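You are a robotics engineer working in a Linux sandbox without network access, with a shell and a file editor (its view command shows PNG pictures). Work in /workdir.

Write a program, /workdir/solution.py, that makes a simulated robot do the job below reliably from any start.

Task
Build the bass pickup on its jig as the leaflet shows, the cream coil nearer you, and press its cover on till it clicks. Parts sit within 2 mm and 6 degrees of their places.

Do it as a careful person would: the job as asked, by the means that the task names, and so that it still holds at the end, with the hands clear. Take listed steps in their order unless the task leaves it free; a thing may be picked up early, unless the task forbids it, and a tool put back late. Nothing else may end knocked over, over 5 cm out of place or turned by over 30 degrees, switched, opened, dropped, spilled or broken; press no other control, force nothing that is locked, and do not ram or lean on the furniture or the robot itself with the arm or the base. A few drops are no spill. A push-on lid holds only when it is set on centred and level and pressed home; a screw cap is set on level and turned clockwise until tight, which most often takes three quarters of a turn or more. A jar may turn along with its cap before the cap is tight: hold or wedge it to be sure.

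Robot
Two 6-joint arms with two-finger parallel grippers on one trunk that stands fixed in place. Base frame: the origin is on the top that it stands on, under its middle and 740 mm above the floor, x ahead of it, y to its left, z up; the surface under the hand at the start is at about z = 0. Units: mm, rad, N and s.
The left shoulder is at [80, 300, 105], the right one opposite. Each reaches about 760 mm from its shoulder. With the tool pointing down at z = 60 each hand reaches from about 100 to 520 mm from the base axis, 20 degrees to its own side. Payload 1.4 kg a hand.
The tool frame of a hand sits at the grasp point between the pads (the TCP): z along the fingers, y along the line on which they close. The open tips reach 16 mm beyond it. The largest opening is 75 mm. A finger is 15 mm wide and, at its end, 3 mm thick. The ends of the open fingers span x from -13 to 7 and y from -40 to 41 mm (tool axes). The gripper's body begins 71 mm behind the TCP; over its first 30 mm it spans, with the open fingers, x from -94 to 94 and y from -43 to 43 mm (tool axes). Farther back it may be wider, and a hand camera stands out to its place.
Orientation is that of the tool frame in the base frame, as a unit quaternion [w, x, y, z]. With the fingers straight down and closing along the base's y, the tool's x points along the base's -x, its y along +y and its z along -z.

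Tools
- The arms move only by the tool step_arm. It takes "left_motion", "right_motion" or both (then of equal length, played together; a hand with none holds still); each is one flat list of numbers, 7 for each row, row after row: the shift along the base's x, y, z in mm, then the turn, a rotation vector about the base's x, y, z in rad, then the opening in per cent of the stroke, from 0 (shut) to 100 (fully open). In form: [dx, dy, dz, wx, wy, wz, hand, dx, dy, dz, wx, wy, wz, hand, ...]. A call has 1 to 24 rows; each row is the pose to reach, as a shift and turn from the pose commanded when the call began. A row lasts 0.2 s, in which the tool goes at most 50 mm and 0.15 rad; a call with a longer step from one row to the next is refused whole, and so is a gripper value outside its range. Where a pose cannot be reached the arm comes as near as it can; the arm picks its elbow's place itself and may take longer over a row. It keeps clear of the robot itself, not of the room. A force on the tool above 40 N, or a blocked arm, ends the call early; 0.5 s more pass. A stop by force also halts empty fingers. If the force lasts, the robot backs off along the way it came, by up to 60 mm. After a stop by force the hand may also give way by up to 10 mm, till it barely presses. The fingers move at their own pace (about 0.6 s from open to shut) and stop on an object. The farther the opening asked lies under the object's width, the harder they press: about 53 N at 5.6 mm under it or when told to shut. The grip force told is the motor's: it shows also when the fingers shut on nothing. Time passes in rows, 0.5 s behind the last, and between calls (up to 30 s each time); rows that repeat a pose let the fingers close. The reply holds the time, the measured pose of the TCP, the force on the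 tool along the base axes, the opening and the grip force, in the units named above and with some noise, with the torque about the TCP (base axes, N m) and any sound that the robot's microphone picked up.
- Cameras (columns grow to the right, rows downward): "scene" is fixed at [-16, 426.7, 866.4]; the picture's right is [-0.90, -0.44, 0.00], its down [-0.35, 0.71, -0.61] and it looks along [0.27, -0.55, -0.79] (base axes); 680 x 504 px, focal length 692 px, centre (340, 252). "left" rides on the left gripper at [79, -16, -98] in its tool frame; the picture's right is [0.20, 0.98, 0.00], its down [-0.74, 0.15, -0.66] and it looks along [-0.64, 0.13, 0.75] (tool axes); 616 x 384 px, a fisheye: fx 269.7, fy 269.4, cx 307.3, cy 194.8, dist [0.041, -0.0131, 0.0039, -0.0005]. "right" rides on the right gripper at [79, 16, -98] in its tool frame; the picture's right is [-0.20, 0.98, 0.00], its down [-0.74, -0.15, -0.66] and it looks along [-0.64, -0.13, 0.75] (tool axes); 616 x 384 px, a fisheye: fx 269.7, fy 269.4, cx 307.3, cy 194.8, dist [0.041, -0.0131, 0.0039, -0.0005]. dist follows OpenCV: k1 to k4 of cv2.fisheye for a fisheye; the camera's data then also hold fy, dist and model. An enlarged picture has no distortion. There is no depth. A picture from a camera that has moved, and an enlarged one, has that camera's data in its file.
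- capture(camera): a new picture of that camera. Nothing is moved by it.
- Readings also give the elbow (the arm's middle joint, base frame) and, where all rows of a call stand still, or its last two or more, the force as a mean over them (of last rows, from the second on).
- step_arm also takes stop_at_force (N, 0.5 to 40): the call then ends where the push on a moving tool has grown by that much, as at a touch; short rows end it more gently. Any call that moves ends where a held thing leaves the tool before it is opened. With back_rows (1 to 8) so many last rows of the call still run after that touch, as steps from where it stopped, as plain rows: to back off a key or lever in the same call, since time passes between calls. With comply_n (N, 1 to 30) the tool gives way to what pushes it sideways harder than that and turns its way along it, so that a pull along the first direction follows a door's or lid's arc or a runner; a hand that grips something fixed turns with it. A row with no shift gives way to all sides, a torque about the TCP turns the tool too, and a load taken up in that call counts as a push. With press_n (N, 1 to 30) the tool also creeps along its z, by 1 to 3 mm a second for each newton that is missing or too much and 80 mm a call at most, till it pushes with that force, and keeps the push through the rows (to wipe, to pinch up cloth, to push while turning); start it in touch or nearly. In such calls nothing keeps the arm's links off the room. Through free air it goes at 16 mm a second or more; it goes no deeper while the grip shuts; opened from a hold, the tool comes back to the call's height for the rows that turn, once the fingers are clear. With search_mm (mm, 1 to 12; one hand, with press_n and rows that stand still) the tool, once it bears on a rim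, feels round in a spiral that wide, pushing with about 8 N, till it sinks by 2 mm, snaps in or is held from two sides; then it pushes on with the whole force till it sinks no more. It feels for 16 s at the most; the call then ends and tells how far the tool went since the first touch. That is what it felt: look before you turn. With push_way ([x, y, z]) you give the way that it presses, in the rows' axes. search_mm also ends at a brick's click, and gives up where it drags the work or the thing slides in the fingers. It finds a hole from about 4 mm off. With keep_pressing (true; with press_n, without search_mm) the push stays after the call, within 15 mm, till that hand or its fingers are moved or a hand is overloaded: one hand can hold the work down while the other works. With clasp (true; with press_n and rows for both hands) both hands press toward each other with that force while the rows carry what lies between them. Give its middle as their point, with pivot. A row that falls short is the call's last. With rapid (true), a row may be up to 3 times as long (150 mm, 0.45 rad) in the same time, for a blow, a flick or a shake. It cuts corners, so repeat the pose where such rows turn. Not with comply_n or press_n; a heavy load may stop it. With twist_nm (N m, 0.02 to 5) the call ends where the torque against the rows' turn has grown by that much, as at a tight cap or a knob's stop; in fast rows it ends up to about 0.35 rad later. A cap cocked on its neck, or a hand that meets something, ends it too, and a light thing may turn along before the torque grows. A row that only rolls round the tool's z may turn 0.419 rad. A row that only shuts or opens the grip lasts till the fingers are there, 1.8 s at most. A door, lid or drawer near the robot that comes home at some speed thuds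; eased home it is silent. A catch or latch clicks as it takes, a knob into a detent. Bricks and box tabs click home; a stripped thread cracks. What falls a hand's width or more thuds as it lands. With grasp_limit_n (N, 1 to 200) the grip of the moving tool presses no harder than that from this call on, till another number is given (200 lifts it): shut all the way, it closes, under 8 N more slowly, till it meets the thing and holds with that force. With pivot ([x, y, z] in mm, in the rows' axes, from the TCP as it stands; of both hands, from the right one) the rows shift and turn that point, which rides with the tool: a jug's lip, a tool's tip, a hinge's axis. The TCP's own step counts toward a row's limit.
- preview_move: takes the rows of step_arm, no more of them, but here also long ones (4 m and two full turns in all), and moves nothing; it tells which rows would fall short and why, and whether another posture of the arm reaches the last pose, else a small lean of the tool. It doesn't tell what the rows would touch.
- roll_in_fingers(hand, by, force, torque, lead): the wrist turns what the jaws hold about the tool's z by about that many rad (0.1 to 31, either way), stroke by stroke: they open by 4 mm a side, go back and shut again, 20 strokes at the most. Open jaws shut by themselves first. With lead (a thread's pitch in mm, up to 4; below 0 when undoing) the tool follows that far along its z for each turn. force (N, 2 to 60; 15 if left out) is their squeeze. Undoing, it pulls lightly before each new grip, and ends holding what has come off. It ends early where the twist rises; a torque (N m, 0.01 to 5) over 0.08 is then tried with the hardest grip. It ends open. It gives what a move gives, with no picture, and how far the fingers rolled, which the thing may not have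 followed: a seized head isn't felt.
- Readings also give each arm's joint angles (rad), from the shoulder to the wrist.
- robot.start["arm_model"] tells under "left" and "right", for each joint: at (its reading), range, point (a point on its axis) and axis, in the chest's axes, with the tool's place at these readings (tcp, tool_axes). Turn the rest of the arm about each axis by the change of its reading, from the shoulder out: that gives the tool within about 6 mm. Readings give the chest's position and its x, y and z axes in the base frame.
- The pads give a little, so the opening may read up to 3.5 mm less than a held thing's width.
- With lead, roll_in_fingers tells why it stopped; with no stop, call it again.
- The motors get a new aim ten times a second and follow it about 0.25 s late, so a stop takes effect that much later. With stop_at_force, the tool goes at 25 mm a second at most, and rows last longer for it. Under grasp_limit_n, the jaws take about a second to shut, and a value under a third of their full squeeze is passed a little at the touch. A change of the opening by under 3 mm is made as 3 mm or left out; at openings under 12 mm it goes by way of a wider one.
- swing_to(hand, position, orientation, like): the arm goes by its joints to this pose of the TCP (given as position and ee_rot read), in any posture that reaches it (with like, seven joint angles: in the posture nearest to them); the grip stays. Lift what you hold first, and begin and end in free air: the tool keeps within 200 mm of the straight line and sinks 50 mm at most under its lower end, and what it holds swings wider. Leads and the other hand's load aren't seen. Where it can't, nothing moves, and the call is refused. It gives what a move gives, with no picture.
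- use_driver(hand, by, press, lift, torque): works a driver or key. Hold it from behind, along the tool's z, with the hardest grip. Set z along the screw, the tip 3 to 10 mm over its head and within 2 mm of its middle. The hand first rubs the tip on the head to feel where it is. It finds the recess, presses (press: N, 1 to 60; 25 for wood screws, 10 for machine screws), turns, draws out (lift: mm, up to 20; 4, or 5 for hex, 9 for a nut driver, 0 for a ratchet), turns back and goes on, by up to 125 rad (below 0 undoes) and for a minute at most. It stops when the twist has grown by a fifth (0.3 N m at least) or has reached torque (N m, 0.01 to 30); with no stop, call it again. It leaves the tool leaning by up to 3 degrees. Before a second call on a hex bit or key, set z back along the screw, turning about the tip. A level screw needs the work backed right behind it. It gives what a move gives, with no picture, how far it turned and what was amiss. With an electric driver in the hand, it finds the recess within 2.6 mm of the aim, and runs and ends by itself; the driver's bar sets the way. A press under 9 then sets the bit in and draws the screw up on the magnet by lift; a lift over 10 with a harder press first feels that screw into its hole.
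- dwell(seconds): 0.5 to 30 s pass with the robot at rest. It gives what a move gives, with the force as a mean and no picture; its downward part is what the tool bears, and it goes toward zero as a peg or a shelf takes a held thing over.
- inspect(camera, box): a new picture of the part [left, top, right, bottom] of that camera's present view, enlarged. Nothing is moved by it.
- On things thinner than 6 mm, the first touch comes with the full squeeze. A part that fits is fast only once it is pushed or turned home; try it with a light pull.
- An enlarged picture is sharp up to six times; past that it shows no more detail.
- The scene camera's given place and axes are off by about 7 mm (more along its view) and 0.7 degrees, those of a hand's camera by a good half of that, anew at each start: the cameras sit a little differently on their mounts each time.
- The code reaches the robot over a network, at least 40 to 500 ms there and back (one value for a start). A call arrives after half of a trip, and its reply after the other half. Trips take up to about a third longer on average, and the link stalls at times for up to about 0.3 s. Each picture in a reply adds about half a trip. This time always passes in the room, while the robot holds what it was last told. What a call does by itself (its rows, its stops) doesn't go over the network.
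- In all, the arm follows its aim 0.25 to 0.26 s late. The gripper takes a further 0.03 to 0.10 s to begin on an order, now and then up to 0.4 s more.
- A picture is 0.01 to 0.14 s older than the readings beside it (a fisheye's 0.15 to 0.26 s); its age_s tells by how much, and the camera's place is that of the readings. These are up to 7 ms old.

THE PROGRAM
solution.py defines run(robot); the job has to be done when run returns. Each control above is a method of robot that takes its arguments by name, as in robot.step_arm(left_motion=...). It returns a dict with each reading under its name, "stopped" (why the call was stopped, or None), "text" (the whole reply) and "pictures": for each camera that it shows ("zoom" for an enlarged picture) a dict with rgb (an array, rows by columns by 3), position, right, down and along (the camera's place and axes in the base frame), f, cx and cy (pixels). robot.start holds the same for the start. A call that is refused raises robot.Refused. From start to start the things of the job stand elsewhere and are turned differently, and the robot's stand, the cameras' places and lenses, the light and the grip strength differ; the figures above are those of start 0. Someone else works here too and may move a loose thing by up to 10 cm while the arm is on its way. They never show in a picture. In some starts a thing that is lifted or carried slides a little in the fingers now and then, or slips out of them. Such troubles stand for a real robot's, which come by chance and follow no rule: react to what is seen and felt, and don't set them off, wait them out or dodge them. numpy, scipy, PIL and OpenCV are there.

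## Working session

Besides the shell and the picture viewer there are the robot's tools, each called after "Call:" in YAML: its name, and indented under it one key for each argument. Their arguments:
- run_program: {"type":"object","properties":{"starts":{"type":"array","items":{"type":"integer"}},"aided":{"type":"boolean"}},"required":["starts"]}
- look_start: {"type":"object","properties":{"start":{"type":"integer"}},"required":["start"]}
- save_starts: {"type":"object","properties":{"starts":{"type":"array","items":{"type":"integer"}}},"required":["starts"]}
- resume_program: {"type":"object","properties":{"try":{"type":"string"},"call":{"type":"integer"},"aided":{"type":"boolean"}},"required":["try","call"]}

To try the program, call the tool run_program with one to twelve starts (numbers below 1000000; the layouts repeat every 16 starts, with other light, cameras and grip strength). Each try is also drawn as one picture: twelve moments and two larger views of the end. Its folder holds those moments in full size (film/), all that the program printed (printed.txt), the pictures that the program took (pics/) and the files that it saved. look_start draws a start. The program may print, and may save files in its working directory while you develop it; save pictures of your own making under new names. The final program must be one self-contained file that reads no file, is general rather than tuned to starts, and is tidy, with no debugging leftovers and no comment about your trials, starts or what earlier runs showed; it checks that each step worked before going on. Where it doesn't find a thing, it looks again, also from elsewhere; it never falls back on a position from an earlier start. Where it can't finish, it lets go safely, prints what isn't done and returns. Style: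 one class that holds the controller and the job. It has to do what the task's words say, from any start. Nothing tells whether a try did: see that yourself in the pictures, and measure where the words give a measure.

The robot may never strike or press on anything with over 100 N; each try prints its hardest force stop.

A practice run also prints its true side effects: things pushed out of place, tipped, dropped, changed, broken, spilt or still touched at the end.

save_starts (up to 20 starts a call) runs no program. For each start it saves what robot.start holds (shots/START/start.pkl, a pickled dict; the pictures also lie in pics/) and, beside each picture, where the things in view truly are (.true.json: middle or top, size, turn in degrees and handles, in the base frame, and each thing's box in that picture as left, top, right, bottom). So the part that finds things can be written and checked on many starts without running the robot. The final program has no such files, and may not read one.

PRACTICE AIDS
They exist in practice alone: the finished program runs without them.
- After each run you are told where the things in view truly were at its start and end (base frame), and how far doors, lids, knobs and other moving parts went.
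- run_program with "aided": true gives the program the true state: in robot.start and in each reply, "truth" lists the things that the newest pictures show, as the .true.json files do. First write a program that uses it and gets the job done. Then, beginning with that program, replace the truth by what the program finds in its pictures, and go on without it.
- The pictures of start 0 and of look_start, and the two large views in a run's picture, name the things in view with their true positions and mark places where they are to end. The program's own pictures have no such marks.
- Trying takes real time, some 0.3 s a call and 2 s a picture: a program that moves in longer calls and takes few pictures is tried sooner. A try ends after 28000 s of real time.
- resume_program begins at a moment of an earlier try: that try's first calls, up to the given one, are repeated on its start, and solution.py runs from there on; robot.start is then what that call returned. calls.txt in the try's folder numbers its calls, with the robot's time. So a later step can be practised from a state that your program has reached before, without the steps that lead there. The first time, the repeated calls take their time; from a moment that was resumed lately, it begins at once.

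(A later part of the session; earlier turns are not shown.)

Call:
run_program:
  starts: [177,178,180,182,184,185,186,187,188,190]
  aided: false

```text
start 177: the program ran to its end; ended at 1203 s after 527 calls; force stops 0; side effects: none; picture: runs/036_start177/film.png
truly, at the start (base frame, mm): base plate middle [165.0, -193.0, 7.0], turned 61.0 degrees; bar magnet middle [374.0, -14.0, 18.0], turned -90.0 degrees; maple spacer middle [463.0, -132.0, 18.0], turned -90.0 degrees; maple spacer middle [429.0, -132.0, 18.0], turned -90.0 degrees; cream coil middle [294.0, -21.0, 7.0], turned -15.0 degrees; black coil middle [135.0, -39.0, 7.0], turned 60.0 degrees; pole piece middle [498.0, -358.0, 12.0], turned -159.0 degrees; pole piece middle [394.0, 81.0, 12.0], turned -177.0 degrees; pole piece middle [508.0, -114.0, 12.0], turned 28.0 degrees; pole piece middle [501.0, -215.0, 12.0], turned 53.0 degrees; pole piece middle [503.0, -183.0, 12.0], turned 107.0 degrees; pole piece middle [377.0, -354.0, 12.0], turned 8.0 degrees; pole piece middle [189.0, -58.0, 12.0], turned 77.0 degrees; pole piece middle [319.0, -273.0, 12.0], turned 10.0 degrees; pickup cover middle [190.0, -335.0, 11.0], turned -44.0 degrees; guitar polish bottle middle [399.0, -468.0, 45.0], turned -90.0 degrees
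truly, at the end (base frame, mm): base plate middle [267.0, -132.0, 25.0], turned 90.0 degrees; bar magnet middle [267.0, -132.0, 23.0], turned -90.0 degrees; maple spacer middle [247.0, -132.0, 23.0], turned 90.0 degrees; cream coil middle [256.0, -133.0, 32.0], turned -90.0 degrees; black coil middle [278.0, -132.0, 32.0], turned 91.0 degrees; pole piece middle [256.0, -161.0, 32.0], turned 96.0 degrees; pole piece middle [279.0, -161.0, 32.0], turned -120.0 degrees; pole piece middle [256.0, -123.0, 32.0], turned 121.0 degrees; pole piece middle [256.0, -142.0, 32.0], turned -8.0 degrees; pole piece middle [255.0, -104.0, 32.0], turned -176.0 degrees; pole piece middle [278.0, -123.0, 32.0], turned -67.0 degrees; pole piece middle [278.0, -104.0, 32.0], turned -85.0 degrees; pole piece middle [279.0, -142.0, 32.0], turned 11.0 degrees; pickup cover middle [267.0, -132.0, 31.0], turned 90.0 degrees; pickup parts board middle [417.0, -132.0, 8.0], turned -90.0 degrees; short tone bar middle [279.0, 593.0, 7.0], turned 0.0 degrees
The pickup is built and its cover has clicked home.

start 178: the program ran to its end; ended at 1212 s after 576 calls; force stops 0; side effects: none; picture: runs/036_start178/film.png
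truly, at the start (base frame, mm): base plate middle [230.0, 98.0, 20.0], turned -152.0 degrees; bar magnet middle [374.0, -14.0, 18.0], turned -90.0 degrees; maple spacer middle [463.0, -132.0, 18.0], turned -90.0 degrees; maple spacer middle [429.0, -132.0, 18.0], turned -90.0 degrees; cream coil middle [292.0, 53.0, 7.0], turned 142.0 degrees; black coil middle [194.0, 106.0, 7.0], turned -62.0 degrees; pole piece middle [344.0, -104.0, 12.0], turned -25.0 degrees; pole piece middle [437.0, -356.0, 12.0], turned 107.0 degrees; pole piece middle [373.0, -256.0, 20.0], turned 134.0 degrees; pole piece middle [275.0, -239.0, 12.0], turned 163.0 degrees; pole piece middle [207.0, -254.0, 12.0], turned -80.0 degrees; pole piece middle [145.0, -241.0, 12.0], turned -164.0 degrees; pole piece middle [491.0, 7.0, 12.0], turned -178.0 degrees; pole piece middle [190.0, -95.0, 12.0], turned 140.0 degrees; pickup cover middle [287.0, -298.0, 11.0], turned 15.0 degrees; guitar polish bottle middle [399.0, -468.0, 45.0], turned -90.0 degrees
truly, at the end (base frame, mm): base plate middle [267.0, -132.0, 25.0], turned -90.0 degrees; bar magnet middle [267.0, -132.0, 23.0], turned -90.0 degrees; maple spacer middle [247.0, -132.0, 23.0], turned 90.0 degrees; cream coil middle [256.0, -132.0, 32.0], turned -90.0 degrees; black coil middle [279.0, -132.0, 32.0], turned -90.0 degrees; pole piece middle [256.0, -122.0, 32.0], turned -27.0 degrees; pole piece middle [256.0, -141.0, 32.0], turned 14.0 degrees; pole piece middle [256.0, -161.0, 32.0], turned 134.0 degrees; pole piece middle [279.0, -142.0, 32.0], turned 75.0 degrees; pole piece middle [279.0, -103.0, 32.0], turned -146.0 degrees; pole piece middle [278.0, -161.0, 32.0], turned 149.0 degrees; pole piece middle [256.0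, -103.0, 32.0], turned -166.0 degrees; pole piece middle [279.0, -122.0, 32.0], turned -27.0 degrees; pickup cover middle [267.0, -132.0, 31.0], turned 91.0 degrees; pickup parts board middle [417.0, -132.0, 8.0], turned -90.0 degrees; short tone bar middle [279.0, 593.0, 7.0], turned 0.0 degrees
The pickup is built and its cover has clicked home.

start 180: the program ran to its end; ended at 1176 s after 534 calls; force stops 0; side effects: none; picture: runs/036_start180/film.png
truly, at the start (base frame, mm): base plate middle [439.0, 87.0, 19.0], turned -74.0 degrees; bar magnet middle [374.0, 36.0, 18.0], turned -90.0 degrees; maple spacer middle [463.0, -82.0, 18.0], turned -90.0 degrees; maple spacer middle [429.0, -82.0, 18.0], turned -90.0 degrees; cream coil middle [310.0, 70.0, 7.0], turned -64.0 degrees; black coil middle [148.0, -152.0, 7.0], turned 155.0 degrees; pole piece middle [419.0, -321.0, 12.0], turned 144.0 degrees; pole piece middle [492.0, -205.0, 12.0], turned 48.0 degrees; pole piece middle [227.0, -165.0, 12.0], turned 113.0 degrees; pole piece middle [519.0, -84.0, 12.0], turned -98.0 degrees; pole piece middle [238.0, 115.0, 12.0], turned -165.0 degrees; pole piece middle [246.0, -194.0, 12.0], turned 92.0 degrees; pole piece middle [262.0, -239.0, 12.0], turned -148.0 degrees; pole piece middle [280.0, -285.0, 12.0], turned -92.0 degrees; pickup cover middle [208.0, -270.0, 11.0], turned -83.0 degrees; guitar polish bottle middle [399.0, -418.0, 45.0], turned -90.0 degrees
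truly, at the end (base frame, mm): base plate middle [267.0, -82.0, 25.0], turned -90.0 degrees; bar magnet middle [267.0, -82.0, 23.0], turned -90.0 degrees; maple spacer middle [248.0, -82.0, 23.0], turned -90.0 degrees; maple spacer middle [287.0, -82.0, 23.0], turned -90.0 degrees; cream coil middle [256.0, -82.0, 32.0], turned -89.0 degrees; black coil middle [279.0, -82.0, 32.0], turned -90.0 degrees; pole piece middle [256.0, -92.0, 32.0], turned 143.0 degrees; pole piece middle [256.0, -111.0, 32.0], turned -147.0 degrees; pole piece middle [279.0, -53.0, 32.0], turned 34.0 degrees; pole piece middle [256.0, -73.0, 32.0], turned -24.0 degrees; pole piece middle [279.0, -91.0, 32.0], turned -169.0 degrees; pole piece middle [279.0, -72.0, 32.0], turned 13.0 degrees; pole piece middle [256.0, -54.0, 32.0], turned -146.0 degrees; pole piece middle [279.0, -111.0, 32.0], turned -79.0 degrees; pickup cover middle [267.0, -82.0, 31.0], turned -89.0 degrees; pickup parts board middle [417.0, -82.0, 8.0], turned -90.0 degrees
The pickup is built and its cover has clicked home.

start 182: the program ran to its end; ended at 957 s after 475 calls; force stops 0; side effects: none; picture: runs/036_start182/film.png
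truly, at the start (base frame, mm): base plate middle [439.0, -14.0, 22.0], turned -90.0 degrees; bar magnet middle [374.0, -14.0, 18.0], turned -90.0 degrees; maple spacer middle [463.0, -132.0, 18.0], turned -90.0 degrees; maple spacer middle [429.0, -132.0, 18.0], turned -90.0 degrees; cream coil middle [190.0, -182.0, 7.0], turned 120.0 degrees; black coil middle [311.0, 37.0, 7.0], turned -91.0 degrees; pole piece middle [274.0, -281.0, 12.0], turned -57.0 degrees; pole piece middle [445.0, -384.0, 12.0], turned -14.0 degrees; pole piece middle [407.0, -371.0, 12.0], turned -140.0 degrees; pole piece middle [326.0, -232.0, 12.0], turned -171.0 degrees; pole piece middle [254.0, 47.0, 12.0], turned -49.0 degrees; pole piece middle [209.0, -92.0, 12.0], turned -104.0 degrees; pole piece middle [517.0, -159.0, 12.0], turned 36.0 degrees; pole piece middle [175.0, -311.0, 12.0], turned 119.0 degrees; pickup cover middle [67.0, -108.0, 11.0], turned -36.0 degrees; guitar polish bottle middle [399.0, -468.0, 45.0], turned -90.0 degrees
truly, at the end (base frame, mm): base plate middle [267.0, -132.0, 25.0], turned -90.0 degrees; bar magnet middle [267.0, -132.0, 23.0], turned -90.0 degrees; cream coil middle [255.0, -133.0, 32.0], turned 90.0 degrees; black coil middle [279.0, -133.0, 32.0], turned -90.0 degrees; pole piece middle [278.0, -142.0, 32.0], turned 61.0 degrees; pole piece middle [256.0, -123.0, 32.0], turned -75.0 degrees; pole piece middle [278.0, -123.0, 32.0], turned 146.0 degrees; pole piece middle [255.0, -104.0, 32.0], turned -157.0 degrees; pole piece middle [256.0, -161.0, 32.0], turned -18.0 degrees; pole piece middle [279.0, -161.0, 32.0], turned -102.0 degrees; pole piece middle [256.0, -142.0, 32.0], turned 124.0 degrees; pole piece middle [278.0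, -104.0, 32.0], turned 177.0 degrees; pickup cover middle [267.0, -132.0, 31.0], turned 90.0 degrees; pickup parts board middle [417.0, -132.0, 8.0], turned -90.0 degrees; short tone bar middle [279.0, 593.0, 7.0], turned 0.0 degrees; tail block middle [227.0, 635.0, 25.0], turned -90.0 degrees
The pickup is built and its cover has clicked home.

start 184: the program ran to its end; ended at 1430 s after 597 calls; force stops 0; side effects: none; picture: runs/036_start184/film.png
truly, at the start (base frame, mm): base plate middle [150.0, 15.0, 7.0], turned -56.0 degrees; bar magnet middle [374.0, -14.0, 18.0], turned -90.0 degrees; maple spacer middle [463.0, -132.0, 18.0], turned -90.0 degrees; maple spacer middle [429.0, -132.0, 18.0], turned -90.0 degrees; cream coil middle [241.0, 28.0, 7.0], turned -33.0 degrees; black coil middle [175.0, -79.0, 7.0], turned 29.0 degrees; pole piece middle [175.0, -140.0, 12.0], turned -127.0 degrees; pole piece middle [502.0, -302.0, 12.0], turned 126.0 degrees; pole piece middle [246.0, -267.0, 12.0], turned -49.0 degrees; pole piece middle [495.0, -80.0, 12.0], turned 32.0 degrees; pole piece middle [325.0, -245.0, 12.0], turned 10.0 degrees; pole piece middle [482.0, 73.0, 12.0], turned 46.0 degrees; pole piece middle [489.0, -21.0, 12.0], turned 100.0 degrees; pole piece middle [134.0, -207.0, 12.0], turned 131.0 degrees; pickup cover middle [187.0, -340.0, 11.0], turned 174.0 degrees; guitar polish bottle middle [399.0, -468.0, 45.0], turned -90.0 degrees
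truly, at the end (base frame, mm): base plate middle [267.0, -132.0, 25.0], turned -90.0 degrees; bar magnet middle [267.0, -132.0, 23.0], turned -90.0 degrees; maple spacer middle [286.0, -133.0, 23.0], turned -90.0 degrees; cream coil middle [255.0, -133.0, 32.0], turned 91.0 degrees; black coil middle [278.0, -132.0, 32.0], turned 90.0 degrees; pole piece middle [278.0, -104.0, 32.0], turned 69.0 degrees; pole piece middle [256.0, -161.0, 32.0], turned -147.0 degrees; pole piece middle [279.0, -123.0, 32.0], turned -53.0 degrees; pole piece middle [256.0, -123.0, 32.0], turned -101.0 degrees; pole piece middle [279.0, -161.0, 32.0], turned 11.0 degrees; pole piece middle [256.0, -142.0, 32.0], turned 47.0 degrees; pole piece middle [255.0, -104.0, 32.0], turned 112.0 degrees; pole piece middle [279.0, -142.0, 32.0], turned 127.0 degrees; pickup cover middle [267.0, -132.0, 31.0], turned -90.0 degrees; pickup parts board middle [417.0, -132.0, 8.0], turned -90.0 degrees; short tone bar middle [279.0, 593.0, 7.0], turned 0.0 degrees
Trying again: the plate slipped out of the fingers.
Trying again: the cover is not home.
The pickup is built and its cover has clicked home.

start 185: the program ran to its end; ended at 1269 s after 616 calls; force stops 0; side effects: none; picture: runs/036_start185/film.png
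truly, at the start (base frame, mm): base plate middle [177.0, 62.0, 20.0], turned 163.0 degrees; bar magnet middle [374.0, 36.0, 18.0], turned -90.0 degrees; maple spacer middle [463.0, -82.0, 18.0], turned -90.0 degrees; maple spacer middle [429.0, -82.0, 18.0], turned -90.0 degrees; cream coil middle [277.0, 77.0, 7.0], turned -121.0 degrees; black coil middle [161.0, 38.0, 7.0], turned -106.0 degrees; pole piece middle [493.0, -265.0, 5.0], turned -90.0 degrees; pole piece middle [206.0, -229.0, 12.0], turned -7.0 degrees; pole piece middle [335.0, -22.0, 12.0], turned -157.0 degrees; pole piece middle [248.0, -232.0, 12.0], turned -33.0 degrees; pole piece middle [215.0, -68.0, 12.0], turned 169.0 degrees; pole piece middle [364.0, -308.0, 12.0], turned 135.0 degrees; pole piece middle [301.0, -187.0, 12.0], turned 62.0 degrees; pole piece middle [506.0, 68.0, 12.0], turned -108.0 degrees; pickup cover middle [125.0, -120.0, 11.0], turned -140.0 degrees; guitar polish bottle middle [399.0, -418.0, 45.0], turned -90.0 degrees
truly, at the end (base frame, mm): base plate middle [267.0, -82.0, 25.0], turned 90.0 degrees; bar magnet middle [267.0, -81.0, 23.0], turned -90.0 degrees; maple spacer middle [286.0, -82.0, 23.0], turned -90.0 degrees; maple spacer middle [247.0, -81.0, 23.0], turned -90.0 degrees; cream coil middle [255.0, -82.0, 32.0], turned -90.0 degrees; black coil middle [279.0, -82.0, 32.0], turned -90.0 degrees; pole piece middle [255.0, -110.0, 32.0], turned 100.0 degrees; pole piece middle [278.0, -91.0, 32.0], turned -146.0 degrees; pole piece middle [278.0, -53.0, 32.0], turned -155.0 degrees; pole piece middle [255.0, -72.0, 32.0], turned 56.0 degrees; pole piece middle [278.0, -111.0, 32.0], turned 169.0 degrees; pole piece middle [278.0, -73.0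, 32.0], turned 56.0 degrees; pole piece middle [255.0, -53.0, 32.0], turned -39.0 degrees; pole piece middle [255.0, -91.0, 32.0], turned -79.0 degrees; pickup cover middle [267.0, -82.0, 31.0], turned -90.0 degrees; pickup parts board middle [417.0, -82.0, 8.0], turned -90.0 degrees
Trying again: the magnet is not home.
The pickup is built and its cover has clicked home.

start 186: the program ran to its end; ended at 957 s after 477 calls; force stops 0; side effects: none; picture: runs/036_start186/film.png
truly, at the start (base frame, mm): base plate middle [133.0, 7.0, 14.0], turned -15.0 degrees; bar magnet middle [374.0, -14.0, 18.0], turned -90.0 degrees; maple spacer middle [463.0, -132.0, 18.0], turned -90.0 degrees; maple spacer middle [429.0, -132.0, 18.0], turned -90.0 degrees; cream coil middle [126.0, -151.0, 7.0], turned -7.0 degrees; black coil middle [142.0, -39.0, 7.0], turned -167.0 degrees; pole piece middle [368.0, -261.0, 20.0], turned -64.0 degrees; pole piece middle [320.0, -138.0, 12.0], turned -40.0 degrees; pole piece middle [509.0, -300.0, 12.0], turned 7.0 degrees; pole piece middle [502.0, -204.0, 12.0], turned -155.0 degrees; pole piece middle [391.0, -70.0, 20.0], turned -21.0 degrees; pole piece middle [321.0, -235.0, 12.0], turned -124.0 degrees; pole piece middle [374.0, -107.0, 20.0], turned -173.0 degrees; pole piece middle [162.0, -192.0, 12.0], turned -71.0 degrees; pickup cover middle [247.0, -351.0, 11.0], turned -162.0 degrees; guitar polish bottle middle [399.0, -468.0, 45.0], turned -90.0 degrees
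truly, at the end (base frame, mm): base plate middle [267.0, -132.0, 25.0], turned 90.0 degrees; bar magnet middle [267.0, -132.0, 23.0], turned -90.0 degrees; maple spacer middle [247.0, -132.0, 23.0], turned -90.0 degrees; maple spacer middle [287.0, -133.0, 23.0], turned 90.0 degrees; cream coil middle [256.0, -132.0, 32.0], turned 90.0 degrees; black coil middle [279.0, -133.0, 32.0], turned -90.0 degrees; pole piece middle [256.0, -161.0, 32.0], turned -64.0 degrees; pole piece middle [279.0, -104.0, 32.0], turned -36.0 degrees; pole piece middle [256.0, -142.0, 32.0], turned -82.0 degrees; pole piece middle [256.0, -104.0, 32.0], turned 117.0 degrees; pole piece middle [256.0, -123.0, 32.0], turned -21.0 degrees; pole piece middle [279.0, -161.0, 32.0], turned -34.0 degrees; pole piece middle [279.0, -142.0, 32.0], turned -100.0 degrees; pole piece middle [279.0, -123.0, 32.0], turned 169.0 degrees; pickup cover middle [267.0, -132.0, 31.0], turned -90.0 degrees; pickup parts board middle [417.0, -132.0, 8.0], turned -90.0 degrees
The pickup is built and its cover has clicked home.

start 187: the program ran to its end; ended at 1456 s after 611 calls; force stops 1, the hardest at 40 N; side effects: none; picture: runs/036_start187/film.png
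truly, at the start (base frame, mm): base plate middle [461.0, -58.0, 15.0], turned -88.0 degrees; bar magnet middle [353.0, -62.0, 18.0], turned -88.0 degrees; maple spacer middle [446.0, -177.0, 18.0], turned -88.0 degrees; maple spacer middle [412.0, -178.0, 18.0], turned -88.0 degrees; cream coil middle [75.0, -114.0, 7.0], turned 149.0 degrees; black coil middle [163.0, -236.0, 7.0], turned 135.0 degrees; pole piece middle [366.0, -339.0, 20.0], turned -70.0 degrees; pole piece middle [187.0, -169.0, 12.0], turned -160.0 degrees; pole piece middle [419.0, -433.0, 12.0], turned 150.0 degrees; pole piece middle [505.0, -245.0, 12.0], turned 103.0 degrees; pole piece middle [462.0, -236.0, 20.0], turned -8.0 degrees; pole piece middle [266.0, -77.0, 12.0], turned -31.0 degrees; pole piece middle [502.0, -361.0, 12.0], turned 163.0 degrees; pole piece middle [248.0, -312.0, 12.0], turned -139.0 degrees; pickup cover middle [343.0, -424.0, 11.0], turned -172.0 degrees; pickup parts board middle [400.0, -178.0, 8.0], turned -88.0 degrees
truly, at the end (base frame, mm): base plate middle [267.0, -182.0, 25.0], turned -90.0 degrees; cream coil middle [256.0, -182.0, 32.0], turned 90.0 degrees; black coil middle [279.0, -182.0, 32.0], turned -90.0 degrees; pole piece middle [279.0, -211.0, 32.0], turned 108.0 degrees; pole piece middle [279.0, -154.0, 32.0], turned 34.0 degrees; pole piece middle [256.0, -154.0, 32.0], turned 147.0 degrees; pole piece middle [256.0, -192.0, 32.0], turned 32.0 degrees; pole piece middle [256.0, -211.0, 32.0], turned -56.0 degrees; pole piece middle [279.0, -192.0, 32.0], turned -125.0 degrees; pole piece middle [256.0, -173.0, 32.0], turned 77.0 degrees; pole piece middle [279.0, -173.0, 32.0], turned -50.0 degrees; pickup cover middle [267.0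, -182.0, 31.0], turned -89.0 degrees; pickup parts board middle [400.0, -178.0, 8.0], turned -88.0 degrees; short tone bar middle [279.0, 543.0, 7.0], turned 0.0 degrees; tail block middle [227.0, 585.0, 25.0], turned -90.0 degrees; long tone bar middle [451.0, 505.0, 7.0], turned 0.0 degrees
Trying again: the plate slipped out of the fingers.
Trying again: the spacer is not home.
The pickup is built and its cover has clicked home.

start 188: the program ran to its end; ended at 1188 s after 554 calls; force stops 0; side effects: none; picture: runs/036_start188/film.png
truly, at the start (base frame, mm): base plate middle [454.0, -231.0, 11.0], turned -89.0 degrees; bar magnet middle [324.0, 36.0, 18.0], turned -90.0 degrees; maple spacer middle [413.0, -82.0, 18.0], turned -90.0 degrees; maple spacer middle [379.0, -82.0, 18.0], turned -90.0 degrees; cream coil middle [114.0, 109.0, 7.0], turned -96.0 degrees; black coil middle [98.0, -85.0, 7.0], turned -46.0 degrees; pole piece middle [288.0, 89.0, 5.0], turned 91.0 degrees; pole piece middle [310.0, -211.0, 20.0], turned 87.0 degrees; pole piece middle [387.0, 32.0, 20.0], turned -37.0 degrees; pole piece middle [166.0, -261.0, 12.0], turned 138.0 degrees; pole piece middle [468.0, 17.0, 12.0], turned 23.0 degrees; pole piece middle [151.0, -185.0, 12.0], turned -125.0 degrees; pole piece middle [226.0, 66.0, 12.0], turned 13.0 degrees; pole piece middle [272.0, -286.0, 12.0], turned 37.0 degrees; pickup cover middle [352.0, -347.0, 11.0], turned -178.0 degrees; soundhole humidifier middle [408.0, -418.0, 37.0], turned -90.0 degrees
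truly, at the end (base frame, mm): base plate middle [217.0, -82.0, 25.0], turned 90.0 degrees; bar magnet middle [217.0, -82.0, 23.0], turned -90.0 degrees; maple spacer middle [197.0, -82.0, 23.0], turned -90.0 degrees; maple spacer middle [237.0, -82.0, 23.0], turned -90.0 degrees; cream coil middle [205.0, -82.0, 32.0], turned -90.0 degrees; black coil middle [228.0, -82.0, 32.0], turned 90.0 degrees; pole piece middle [205.0, -92.0, 32.0], turned -19.0 degrees; pole piece middle [205.0, -73.0, 32.0], turned 101.0 degrees; pole piece middle [206.0, -111.0, 32.0], turned -157.0 degrees; pole piece middle [229.0, -111.0, 32.0], turned 169.0 degrees; pole piece middle [205.0, -54.0, 32.0], turned 56.0 degrees; pole piece middle [229.0, -92.0, 32.0], turned -101.0 degrees; pole piece middle [229.0, -54.0, 32.0], turned -169.0 degrees; pole piece middle [229.0, -73.0, 32.0], turned 9.0 degrees; pickup cover middle [217.0, -82.0, 31.0], turned -90.0 degrees; pickup parts board middle [367.0, -82.0, 8.0], turned -90.0 degrees
The pickup is built and its cover has clicked home.

start 190: the program ran to its end; ended at 1293 s after 657 calls; force stops 0; side effects: none; picture: runs/036_start190/film.png
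truly, at the start (base frame, mm): base plate middle [180.0, 73.0, 14.0], turned 179.0 degrees; bar magnet middle [297.0, 18.0, 18.0], turned -90.0 degrees; maple spacer middle [387.0, -100.0, 18.0], turned -90.0 degrees; maple spacer middle [353.0, -100.0, 18.0], turned -90.0 degrees; cream coil middle [239.0, 21.0, 7.0], turned -87.0 degrees; black coil middle [86.0, -60.0, 7.0], turned -170.0 degrees; pole piece middle [161.0, -11.0, 12.0], turned 26.0 degrees; pole piece middle [226.0, -244.0, 12.0], turned -139.0 degrees; pole piece middle [301.0, -103.0, 20.0], turned 98.0 degrees; pole piece middle [127.0, -113.0, 12.0], turned 118.0 degrees; pole piece middle [402.0, -278.0, 20.0], turned -32.0 degrees; pole piece middle [157.0, -269.0, 12.0], turned -34.0 degrees; pole piece middle [376.0, 25.0, 20.0], turned 112.0 degrees; pole piece middle [467.0, -139.0, 12.0], turned 53.0 degrees; pickup cover middle [223.0, -325.0, 11.0], turned -99.0 degrees; soundhole humidifier middle [408.0, -468.0, 37.0], turned -90.0 degrees
truly, at the end (base frame, mm): base plate middle [217.0, -132.0, 25.0], turned 90.0 degrees; bar magnet middle [217.0, -132.0, 23.0], turned -90.0 degrees; cream coil middle [206.0, -132.0, 32.0], turned -90.0 degrees; black coil middle [229.0, -132.0, 32.0], turned -90.0 degrees; pole piece middle [229.0, -160.0, 32.0], turned -79.0 degrees; pole piece middle [228.0, -104.0, 32.0], turned 124.0 degrees; pole piece middle [206.0, -161.0, 32.0], turned 101.0 degrees; pole piece middle [229.0, -123.0, 32.0], turned 34.0 degrees; pole piece middle [206.0, -142.0, 32.0], turned -34.0 degrees; pole piece middle [229.0, -142.0, 32.0], turned -60.0 degrees; pole piece middle [206.0, -123.0, 32.0], turned -170.0 degrees; pole piece middle [206.0,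 -104.0, 32.0], turned -33.0 degrees; pickup cover middle [217.0, -132.0, 31.0], turned -90.0 degrees; pickup parts board middle [341.0, -100.0, 8.0], turned -90.0 degrees; short tone bar middle [229.0, 593.0, 7.0], turned 0.0 degrees; long tone bar middle [401.0, 555.0, 7.0], turned 0.0 degrees
Trying again: the black coil slipped out of the fingers.
The pickup is built and its cover has clicked home.
```

```bash
cd /workdir; grep -n -E "SETBACK|!!|==|SEAT|FELT" runs/036_start187/notes.txt | cut -c1-260 | head -70
```

```text
15:44 == plate [454.76 -56.05   8.88] 17.48 79.20
25:58 !! stopped in row 3 (right hand): the held thing left the tool; the commanded pose is now the measured one stopped in row 3 (right hand): the held thing left the tool; the commanded pose is now the measured one
26:58 SETBACK the plate slipped out of the fingers 
47:110 == plate [456.92 -56.62   8.26] 16.45 250.10
64:138 !! stopped in row 12 (right hand): the force on the tool passed its limit at 40 N (the readings are from after the stop); the commanded pose is now the measured one stops so far: 1, the hardest at 40 N / stopped in row 12 (right hand): the force on the 
65:138 SETBACK at seat the plate slipped out of the fingers
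66:139 !! None stops so far: 1, the hardest at 40 N
67:140 !! None stops so far: 1, the hardest at 40 N
68:142 !! None stops so far: 1, the hardest at 40 N
69:143 !! None stops so far: 1, the hardest at 40 N
70:144 SEAT [-0.35 -0.05  0.69 -0.59 -0.26 -0.11] 0.40 1.19 [1.   0.99 0.98 0.97]
71:144 == magnet [349.19 -59.92  15.35] 0.93 340.90
73:145 !! None stops so far: 1, the hardest at 40 N
75:147 !! None stops so far: 1, the hardest at 40 N
77:149 !! None stops so far: 1, the hardest at 40 N
78:150 !! None stops so far: 1, the hardest at 40 N
79:151 !! None stops so far: 1, the hardest at 40 N
82:152 !! None stops so far: 1, the hardest at 40 N
83:153 !! None stops so far: 1, the hardest at 40 N
84:154 !! None stops so far: 1, the hardest at 40 N
85:155 !! None stops so far: 1, the hardest at 40 N
87:156 !! None stops so far: 1, the hardest at 40 N
89:157 !! None stops so far: 1, the hardest at 40 N
92:158 !! None stops so far: 1, the hardest at 40 N
94:160 !! None stops so far: 1, the hardest at 40 N
95:161 !! None stops so far: 1, the hardest at 40 N
96:162 !! None stops so far: 1, the hardest at 40 N
97:163 !! None stops so far: 1, the hardest at 40 N
98:164 !! None stops so far: 1, the hardest at 40 N
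99:165 !! None stops so far: 1, the hardest at 40 N
100:166 !! None stops so far: 1, the hardest at 40 N
103:167 !! None stops so far: 1, the hardest at 40 N
104:168 !! None stops so far: 1, the hardest at 40 N
107:170 !! None stops so far: 1, the hardest at 40 N
110:172 !! None stops so far: 1, the hardest at 40 N
113:174 !! None stops so far: 1, the hardest at 40 N
114:175 !! None stops so far: 1, the hardest at 40 N
115:176 !! None stops so far: 1, the hardest at 40 N
117:177 !! None stops so far: 1, the hardest at 40 N
118:178 !! None stops so far: 1, the hardest at 40 N
119:179 !! None stops so far: 1, the hardest at 40 N
120:180 !! None stops so far: 1, the hardest at 40 N
121:181 !! None stops so far: 1, the hardest at 40 N
124:182 !! None stops so far: 1, the hardest at 40 N
125:183 !! None stops so far: 1, the hardest at 40 N
126:185 !! None stops so far: 1, the hardest at 40 N
127:186 !! None stops so far: 1, the hardest at 40 N
128:187 SEAT [-0.14 -0.01  0.24 -0.8  -0.01  0.37] 0.23 0.33 [0.96 0.96 0.95 0.95 0.96 0.65 0.65 0.64 0.96 0.96 0.95 0.95]
129:187 == spacer [ 442.42 -174.68   15.43] 9.69 441.60
131:188 !! None stops so far: 1, the hardest at 40 N
133:190 !! None stops so far: 1, the hardest at 40 N
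135:192 !! None stops so far: 1, the hardest at 40 N
136:193 !! None stops so far: 1, the hardest at 40 N
137:194 !! None stops so far: 1, the hardest at 40 N
140:195 !! None stops so far: 1, the hardest at 40 N
141:196 !! None stops so far: 1, the hardest at 40 N
142:197 !! None stops so far: 1, the hardest at 40 N
143:198 !! None stops so far: 1, the hardest at 40 N
145:199 !! None stops so far: 1, the hardest at 40 N
147:200 !! None stops so far: 1, the hardest at 40 N
150:201 !! None stops so far: 1, the hardest at 40 N
152:203 !! None stops so far: 1, the hardest at 40 N
153:204 !! None stops so far: 1, the hardest at 40 N
154:205 !! None stops so far: 1, the hardest at 40 N
155:206 !! None stops so far: 1, the hardest at 40 N
156:207 !! None stops so far: 1, the hardest at 40 N
159:208 !! None stops so far: 1, the hardest at 40 N
160:209 !! None stops so far: 1, the hardest at 40 N
163:211 !! None stops so far: 1, the hardest at 40 N
166:213 !! None stops so far: 1, the hardest at 40 N
```

View /workdir/runs/036_start187/film.png

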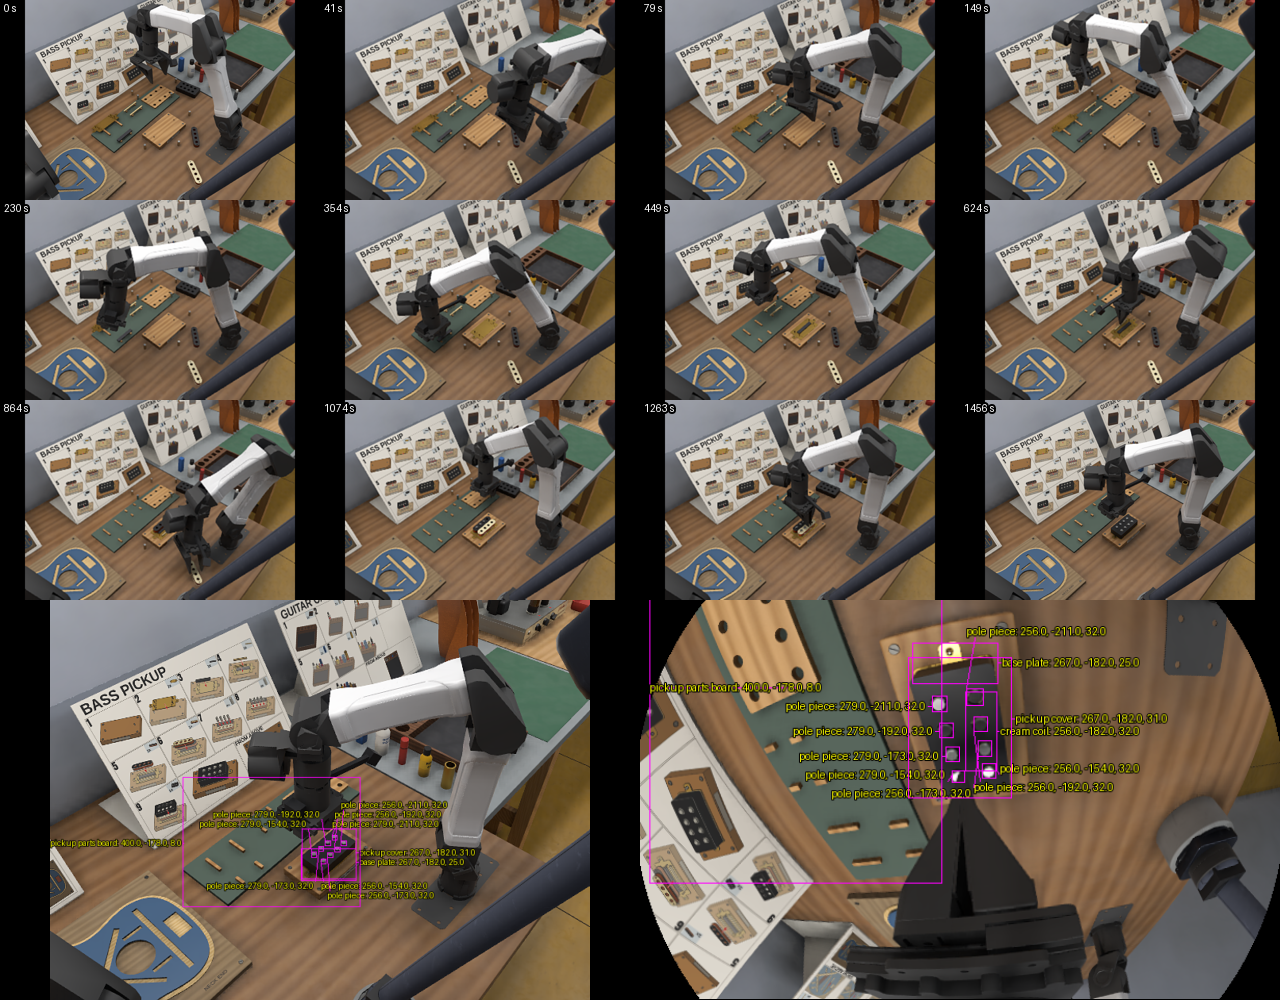

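```bash
cd /workdir; sed -n 1,72p runs/036_start187/notes.txt | cut -c1-520; sed -n 130,142p runs/036_start187/calls.txt | cut -c1-400
```

```text
40 fingers 1.00
42 fingers 0.98
44 fingers 0.95
44 cal 12 [-0.01  0.28  0.82 -0.55  1.39] [ -3.07  -1.15 -12.01] [ 262.01 -179.97] 1.07
44 mat 7029.74 272 [ 392.  -174.1]
44 border [1.   0.02 0.  ] 536.83 219.69
44 border [ 0. -1.  0.] 460.97 353.92
44 found plate [454.76 -56.05   8.88   0.36] [ 281.79 -157.74   14.3     0.09]
44 found cover [ 337.19 -424.08   -1.76    0.64] [ 318.76 -426.54   -1.03    0.15]
44 found black coil [ 157.07 -234.37    1.02    0.65] [ 144.   -220.52    0.87    0.12]
44 found cream coil [  69.22 -111.76    4.59    0.38] [ 528.91 -302.69   -0.18    0.09]
44 found magnet [349.42 -59.66  14.83   0.61] [ 204.78 -180.02   14.      0.32]
44 found spacer [ 405.82 -177.23   13.45    0.62] [ 440.87 -176.29   12.37    0.56] [395.81 193.65  15.75   0.45]
44 poles 182,-167,12:0.69 261,-74,12:0.61 243,-311,12:0.59 361,-338,20:0.58 413,-432,12:0.57 496,-360,12:0.53 499,-244,12:0.42 459,-235,12:0.32 20,-450,4:0.24 -40,62,12:0.22 528,161,12:0.19 418,-442,4:0.19
44 == plate [454.76 -56.05   8.88] 17.48 79.20
44 plan 10.22 26.44 -94.81 59 0.75 0 0.00
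46 track 1.00 18.95 9.26
48 track 0.98 18.43 9.17
51   touch 1 12.70 [ 1.1 -1.5  2.3]
51 felt -0.31 [ 1.1 -1.5  2.3]
55 down [ 0.32 -0.82  2.48] [-4.1 -0.2  0.7]
56 down [-0.64  1.05  2.04] [1.6 0.3 6.2]
57 grip 53.00 41.40
57 grasp [-0.    0.78 -0.   -0.2  -0.   -0.35]
58 !! stopped in row 3 (right hand): the held thing left the tool; the commanded pose is now the measured one stopped in row 3 (right hand): the held thing left the tool; the commanded pose is now the measured one
58 SETBACK the plate slipped out of the fingers 
85 mat 7092.20 272 [ 392.  -176.1]
85 border [1.   0.02 0.  ] 535.83 217.46
85 border [ 0. -1.  0.] 460.97 356.56
85 found plate [463.18 -56.89  -0.64   0.21] [ 279.42 -170.99   15.98    0.09]
85 found cover [ 337.25 -423.85   -1.56    0.64] [ 319.04 -426.43   -2.09    0.15]
85 found black coil [ 157.36 -234.02    1.19    0.64] [ 144.1  -220.51    1.02    0.12]
85 found cream coil [  69.36 -111.46    4.62    0.44] [ 532.41 -299.47   -0.38    0.09]
85 found magnet [349.74 -59.66  14.92   0.61] [ 203.3  -182.06   15.5     0.26]
85 found spacer [ 407.16 -176.79   14.62    0.68] [ 441.48 -175.27   14.24    0.65] [331.41  73.33  15.74   0.44]
85 poles 182,-166,12:0.69 261,-75,12:0.65 243,-310,12:0.62 413,-432,12:0.59 361,-338,20:0.57 496,-360,12:0.52 499,-244,12:0.46 459,-235,12:0.29 36,-451,4:0.26 -41,61,12:0.19 418,-442,4:0.19 530,160,12:0.19
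110 mat 7110.85 272 [ 394.  -176.1]
110 border [1.   0.02 0.  ] 536.83 225.65
110 border [ 0. -1.  0.] 461.97 379.52
110 found plate [456.92 -56.62   8.26   0.33] [ 230.78 -203.2    32.2     0.07]
110 found cover [ 337.37 -423.67   -1.05    0.64] [ 318.72 -425.9    -0.42    0.22]
110 found black coil [ 157.35 -234.11    1.12    0.69] [ 149.73 -221.33   -5.53    0.13]
110 found cream coil [  71.59 -109.16    2.16    0.39] [ 536.26 -318.54   -2.95    0.1 ]
110 found magnet [349.19 -59.92  15.35   0.59] [ 212.96 -180.57   10.93    0.47]
110 found spacer [ 442.42 -174.68   15.43    0.73] [ 407.63 -175.55   15.64    0.7 ] [324.72 221.35  14.45   0.59]
110 poles 182,-166,12:0.67 244,-311,12:0.63 261,-75,12:0.61 361,-338,20:0.57 414,-433,12:0.48 496,-361,12:0.42 500,-244,12:0.42 458,-235,20:0.36 226,71,12:0.27 -27,-451,4:0.26 -120,55,4:0.24 -93,96,4:0.22
110 == plate [456.92 -56.62   8.26] 16.45 250.10
110 plan 11.82 25.74 -93.97 59 0.75 0 0.00
112 track 1.00 17.89 8.61
114 track 0.99 17.68 8.47
119   touch 3 12.11 [-0.7 -1.7  3.5]
119 felt -0.13 [-0.7 -1.7  3.5]
123 down [-0.62  0.15  2.74] [ 3.6 -1.2  4.9]
124 down [-0.36 -0.03  2.1 ] [ 4.9 -1.1  7.4]
125 grip 53.00 41.50
125 grasp [ 0.   -0.4  -0.   -0.21 -0.   -0.16]
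128 held 0.95 [-1.81  0.   -0.09  0.12  0.26 -0.2 ] [0.5  0.95 0.  ]
132 held 1.00 [ 0.03 -0.01 -0.12 -0.08  0.05 -0.06] [1. 0. 0.]
132 aim [ 1.72 -0.02 39.79 -0.2  -0.08  0.35] 1.84
134 held 0.98 [-0.   -0.02 -0.04 -0.13  0.02 -0.02] [0.98 0.   0.  ]
134 aim [ 0.31 -1.19 11.02  0.26 -0.16  0.16] 1.32
136 held 1.00 [ 0.   -0.   -0.03 -0.04  0.    0.01] [1. 0. 0.]
136 aim [ 0.11  0.07  9.72 -0.21 -0.03 -0.21] 0.25
138 !! stopped in row 12 (right hand): the force on the tool passed its limit at 40 N (the readings are from after the stop); the commanded pose is now the measured one stops so far: 1, the hardest at 40 N / stopped in row 12 (right hand): the force on the tool passed its limit at 40 N (the readings are from after the stop); the commanded pose is now the measured one
138 SETBACK at seat the plate slipped out of the fingers
139 !! None stops so far: 1, the hardest at 40 N
140 !! None stops so far: 1, the hardest at 40 N
142 !! None stops so far: 1, the hardest at 40 N
143 !! None stops so far: 1, the hardest at 40 N
144 SEAT [-0.35 -0.05  0.69 -0.59 -0.26 -0.11] 0.40 1.19 [1.   0.99 0.98 0.97]
144 == magnet [349.19 -59.92  15.35] 0.93 340.90
144 plan 0.27 0.93 91.57 28 0.00 0 0.00
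130 315.0 s step_arm
131 317.6 s step_arm
132 318.1 s inspect
133 321.7 s step_arm
134 322.1 s inspect
135 325.4 s step_arm
136 325.8 s inspect
137 327.6 s step_arm
138 330.9 s step_arm
139 332.6 s step_arm
140 334.6 s step_arm
141 335.0 s inspect
142 337.0 s step_arm
```

```bash
cd /workdir; for s in 177 178 180 182 184 185 186 187 188 190; do echo "--- $s"; grep -E "SETBACK|SEAT|FELT" runs/036_start$s/notes.txt | grep -v "^[0-9]* SEAT" | cut -c1-200; grep -E '!!' runs/036_start$s/notes.txt | grep -v "None stops so far" | cut -c1-150; done
```

```text
--- 177
156 FELT 0.24
171 FELT 0.22
403 FELT -0.27
525 FELT -0.36
52 !! None right hand out of reach, approached as far as the arm can: row 2 (row 2: the arm would meet the robot's body; short by 0.0 mm and 0.0 rad)
326 !! stopped in row 2 (right hand): it sank and bears again, or is held from two sides; the commanded pose is now the measured one the right tool we
344 !! None the right tool went since the first touch: [0.6, -0.3, -0.1]
364 !! None the right tool went since the first touch: [0.5, -0.4, 0.0]
385 !! stopped in row 2 (right hand): it sank and bears again, or is held from two sides; the commanded pose is now the measured one the right tool we
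423 !! None the right tool went since the first touch: [0.8, -0.5, 0.1]
443 !! None the right tool went since the first touch: [0.2, -0.3, 0.1]
462 !! None the right tool went since the first touch: [-0.1, 0.0, 0.0]
480 !! stopped in row 2 (right hand): it sank and bears again, or is held from two sides; the commanded pose is now the measured one the right tool we
523 !! None heard: snap
--- 178
125 FELT -0.14
138 FELT -0.29
256 FELT -0.26
269 FELT -0.49
383 FELT -0.32
535 FELT -0.32
574 FELT -0.24
366 !! stopped in row 2 (right hand): it sank and bears again, or is held from two sides; the commanded pose is now the measured one the right tool we
399 !! stopped in row 2 (right hand): it sank and bears again, or is held from two sides; the commanded pose is now the measured one the right tool we
417 !! None the right tool went since the first touch: [0.7, -0.4, 0.0]
440 !! stopped in row 2 (right hand): it sank and bears again, or is held from two sides; the commanded pose is now the measured one the right tool we
460 !! None the right tool went since the first touch: [-0.2, -0.6, 0.0]
481 !! stopped in row 2 (right hand): it sank and bears again, or is held from two sides; the commanded pose is now the measured one the right tool we
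499 !! None the right tool went since the first touch: [0.2, -0.2, -0.1]
517 !! stopped in row 2 (right hand): it sank and bears again, or is held from two sides; the commanded pose is now the measured one the right tool we
572 !! None heard: snap
--- 180
129 FELT -0.12
144 FELT 0.02
202 FELT -0.20
216 FELT -0.16
365 FELT -0.01
532 FELT -0.72
327 !! None the right tool went since the first touch: [0.3, -0.4, 0.1]
347 !! stopped in row 2 (right hand): it sank and bears again, or is held from two sides; the commanded pose is now the measured one the right tool we
384 !! stopped in row 2 (right hand): it sank and bears again, or is held from two sides; the commanded pose is now the measured one the right tool we
404 !! None the right tool went since the first touch: [0.7, -0.4, -0.1]
422 !! stopped in row 2 (right hand): it sank and bears again, or is held from two sides; the commanded pose is now the measured one the right tool we
446 !! stopped in row 2 (right hand): it sank and bears again, or is held from two sides; the commanded pose is now the measured one the right tool we
466 !! stopped in row 2 (right hand): it sank and bears again, or is held from two sides; the commanded pose is now the measured one the right tool we
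487 !! stopped in row 2 (right hand): it sank and bears again, or is held from two sides; the commanded pose is now the measured one the right tool we
531 !! None heard: snap
--- 182
441 FELT 1.13
457 FELT 0.95
473 FELT -0.09
266 !! None the right tool went since the first touch: [0.2, -0.3, 0.0]
284 !! None the right tool went since the first touch: [0.9, -0.3, 0.0]
302 !! None the right tool went since the first touch: [0.4, -0.5, 0.2]
322 !! None the right tool went since the first touch: [0.6, -0.3, -0.1]
340 !! None the right tool went since the first touch: [0.1, -0.4, 0.1]
359 !! stopped in row 2 (right hand): it sank and bears again, or is held from two sides; the commanded pose is now the measured one the right tool we
378 !! None the right tool went since the first touch: [-0.2, -0.4, 0.0]
396 !! stopped in row 2 (right hand): it sank and bears again, or is held from two sides; the commanded pose is now the measured one the right tool we
471 !! None heard: snap
--- 184
62 SETBACK the plate slipped out of the fingers 
339 FELT -0.03
507 FELT 1.56
523 FELT 0.94
540 FELT 1.27
556 FELT 1.63
557 SETBACK the cover is not home 
595 FELT -0.43
62 !! stopped in row 5 (right hand): the held thing left the tool; the commanded pose is now the measured one stopped in row 5 (right hand): the held 
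301 !! stopped in row 2 (right hand): it sank and bears again, or is held from two sides; the commanded pose is now the measured one the right tool we
321 !! None the right tool went since the first touch: [0.8, -0.3, -0.1]
359 !! None the right tool went since the first touch: [0.3, -0.3, 0.0]
377 !! None the right tool went since the first touch: [0.4, -0.5, 0.1]
398 !! None the right tool went since the first touch: [0.6, -0.4, 0.1]
420 !! stopped in row 2 (right hand): it sank and bears again, or is held from two sides; the commanded pose is now the measured one the right tool we
442 !! None the right tool went since the first touch: [-0.2, -0.9, -0.2]
461 !! stopped in row 2 (right hand): it sank and bears again, or is held from two sides; the commanded pose is now the measured one the right tool we
593 !! None heard: snap
--- 185
130 FELT 1.75
144 FELT 0.12
145 SETBACK the magnet is not home 
580 FELT 0.50
596 FELT 0.78
614 FELT -0.35
405 !! stopped in row 2 (right hand): it sank and bears again, or is held from two sides; the commanded pose is now the measured one the right tool we
423 !! stopped in row 2 (right hand): it sank and bears again, or is held from two sides; the commanded pose is now the measured one the right tool we
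441 !! None the right tool went since the first touch: [0.3, -0.4, 0.0]
459 !! None the right tool went since the first touch: [0.5, -0.5, 0.0]
478 !! None the right tool went since the first touch: [0.5, -0.6, 0.2]
497 !! None the right tool went since the first touch: [0.2, -0.2, 0.0]
517 !! None the right tool went since the first touch: [-3.6, 0.8, -0.2]
538 !! stopped in row 2 (right hand): it sank and bears again, or is held from two sides; the commanded pose is now the measured one the right tool we
612 !! None heard: snap
--- 186
131 FELT -0.55
146 FELT -0.02
475 FELT -0.18
299 !! None the right tool went since the first touch: [0.1, -0.5, 0.1]
322 !! None the right tool went since the first touch: [0.1, -0.3, 0.1]
341 !! None the right tool went since the first touch: [0.2, -0.4, 0.1]
359 !! None the right tool went since the first touch: [0.6, -0.5, 0.0]
380 !! None the right tool went since the first touch: [0.0, -0.3, -0.1]
398 !! stopped in row 2 (right hand): it sank and bears again, or is held from two sides; the commanded pose is now the measured one the right tool we
416 !! stopped in row 2 (right hand): it sank and bears again, or is held from two sides; the commanded pose is now the measured one the right tool we
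434 !! None the right tool went since the first touch: [0.1, -0.2, -0.2]
473 !! None heard: snap
--- 187
58 SETBACK the plate slipped out of the fingers 
138 SETBACK at seat the plate slipped out of the fingers
242 FELT -0.01
256 FELT 1.57
257 SETBACK the spacer is not home 
570 FELT -0.66
609 FELT -0.81
58 !! stopped in row 3 (right hand): the held thing left the tool; the commanded pose is now the measured one stopped in row 3 (right hand): the held 
138 !! stopped in row 12 (right hand): the force on the tool passed its limit at 40 N (the readings are from after the stop); the commanded pose is no
414 !! stopped in row 2 (right hand): it sank and bears again, or is held from two sides; the commanded pose is now the measured one the right tool we
432 !! stopped in row 2 (right hand): it sank and bears again, or is held from two sides; the commanded pose is now the measured one the right tool we
450 !! stopped in row 2 (right hand): it sank and bears again, or is held from two sides; the commanded pose is now the measured one the right tool we
469 !! stopped in row 2 (right hand): it sank and bears again, or is held from two sides; the commanded pose is now the measured one the right tool we
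487 !! stopped in row 2 (right hand): it sank and bears again, or is held from two sides; the commanded pose is now the measured one the right tool we
505 !! stopped in row 2 (right hand): it sank and bears again, or is held from two sides; the commanded pose is now the measured one the right tool we
530 !! None the right tool went since the first touch: [0.3, -0.1, 0.0] / stops so far: 1, the hardest at 40 N
551 !! stopped in row 2 (right hand): it sank and bears again, or is held from two sides; the commanded pose is now the measured one the right tool we
607 !! None heard: snap / stops so far: 1, the hardest at 40 N
--- 188
134 FELT -0.57
148 FELT 0.12
513 FELT -0.42
552 FELT -0.20
324 !! stopped in row 2 (right hand): it sank and bears again, or is held from two sides; the commanded pose is now the measured one the right tool we
344 !! None the right tool went since the first touch: [-0.4, -0.5, 0.1]
365 !! None the right tool went since the first touch: [-0.3, -0.6, 0.1]
388 !! None the right tool went since the first touch: [-0.4, -0.5, 0.1]
407 !! stopped in row 2 (right hand): it sank and bears again, or is held from two sides; the commanded pose is now the measured one the right tool we
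426 !! stopped in row 2 (right hand): it sank and bears again, or is held from two sides; the commanded pose is now the measured one the right tool we
448 !! None the right tool went since the first touch: [-2.4, 1.5, -0.7]
496 !! None the right tool went since the first touch: [-0.5, -0.2, 0.0]
550 !! None heard: snap
--- 190
150 FELT 0.15
165 FELT 0.28
264 SETBACK the black coil slipped out of the fingers 
379 FELT -0.15
417 FELT -0.14
459 FELT 0.09
534 FELT -0.51
611 FELT -0.52
655 FELT -0.23
264 !! stopped in row 5 (right hand): the held thing left the tool; the commanded pose is now the measured one stopped in row 5 (right hand): the held
361 !! None the right tool went since the first touch: [-0.6, -0.5, 0.1]
398 !! None the right tool went since the first touch: [-0.2, -0.4, 0.2]
439 !! None the right tool went since the first touch: [0.5, -0.4, 0.1]
478 !! None the right tool went since the first touch: [-0.3, -0.8, 0.3]
496 !! None the right tool went since the first touch: [-0.4, -0.1, -0.1]
516 !! stopped in row 2 (right hand): it sank and bears again, or is held from two sides; the commanded pose is now the measured one the right tool we
550 !! stopped in row 2 (right hand): it sank and bears again, or is held from two sides; the commanded pose is now the measured one the right tool we
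593 !! stopped in row 2 (right hand): it sank and bears again, or is held from two sides; the commanded pose is now the measured one the right tool we
653 !! None heard: snap
```

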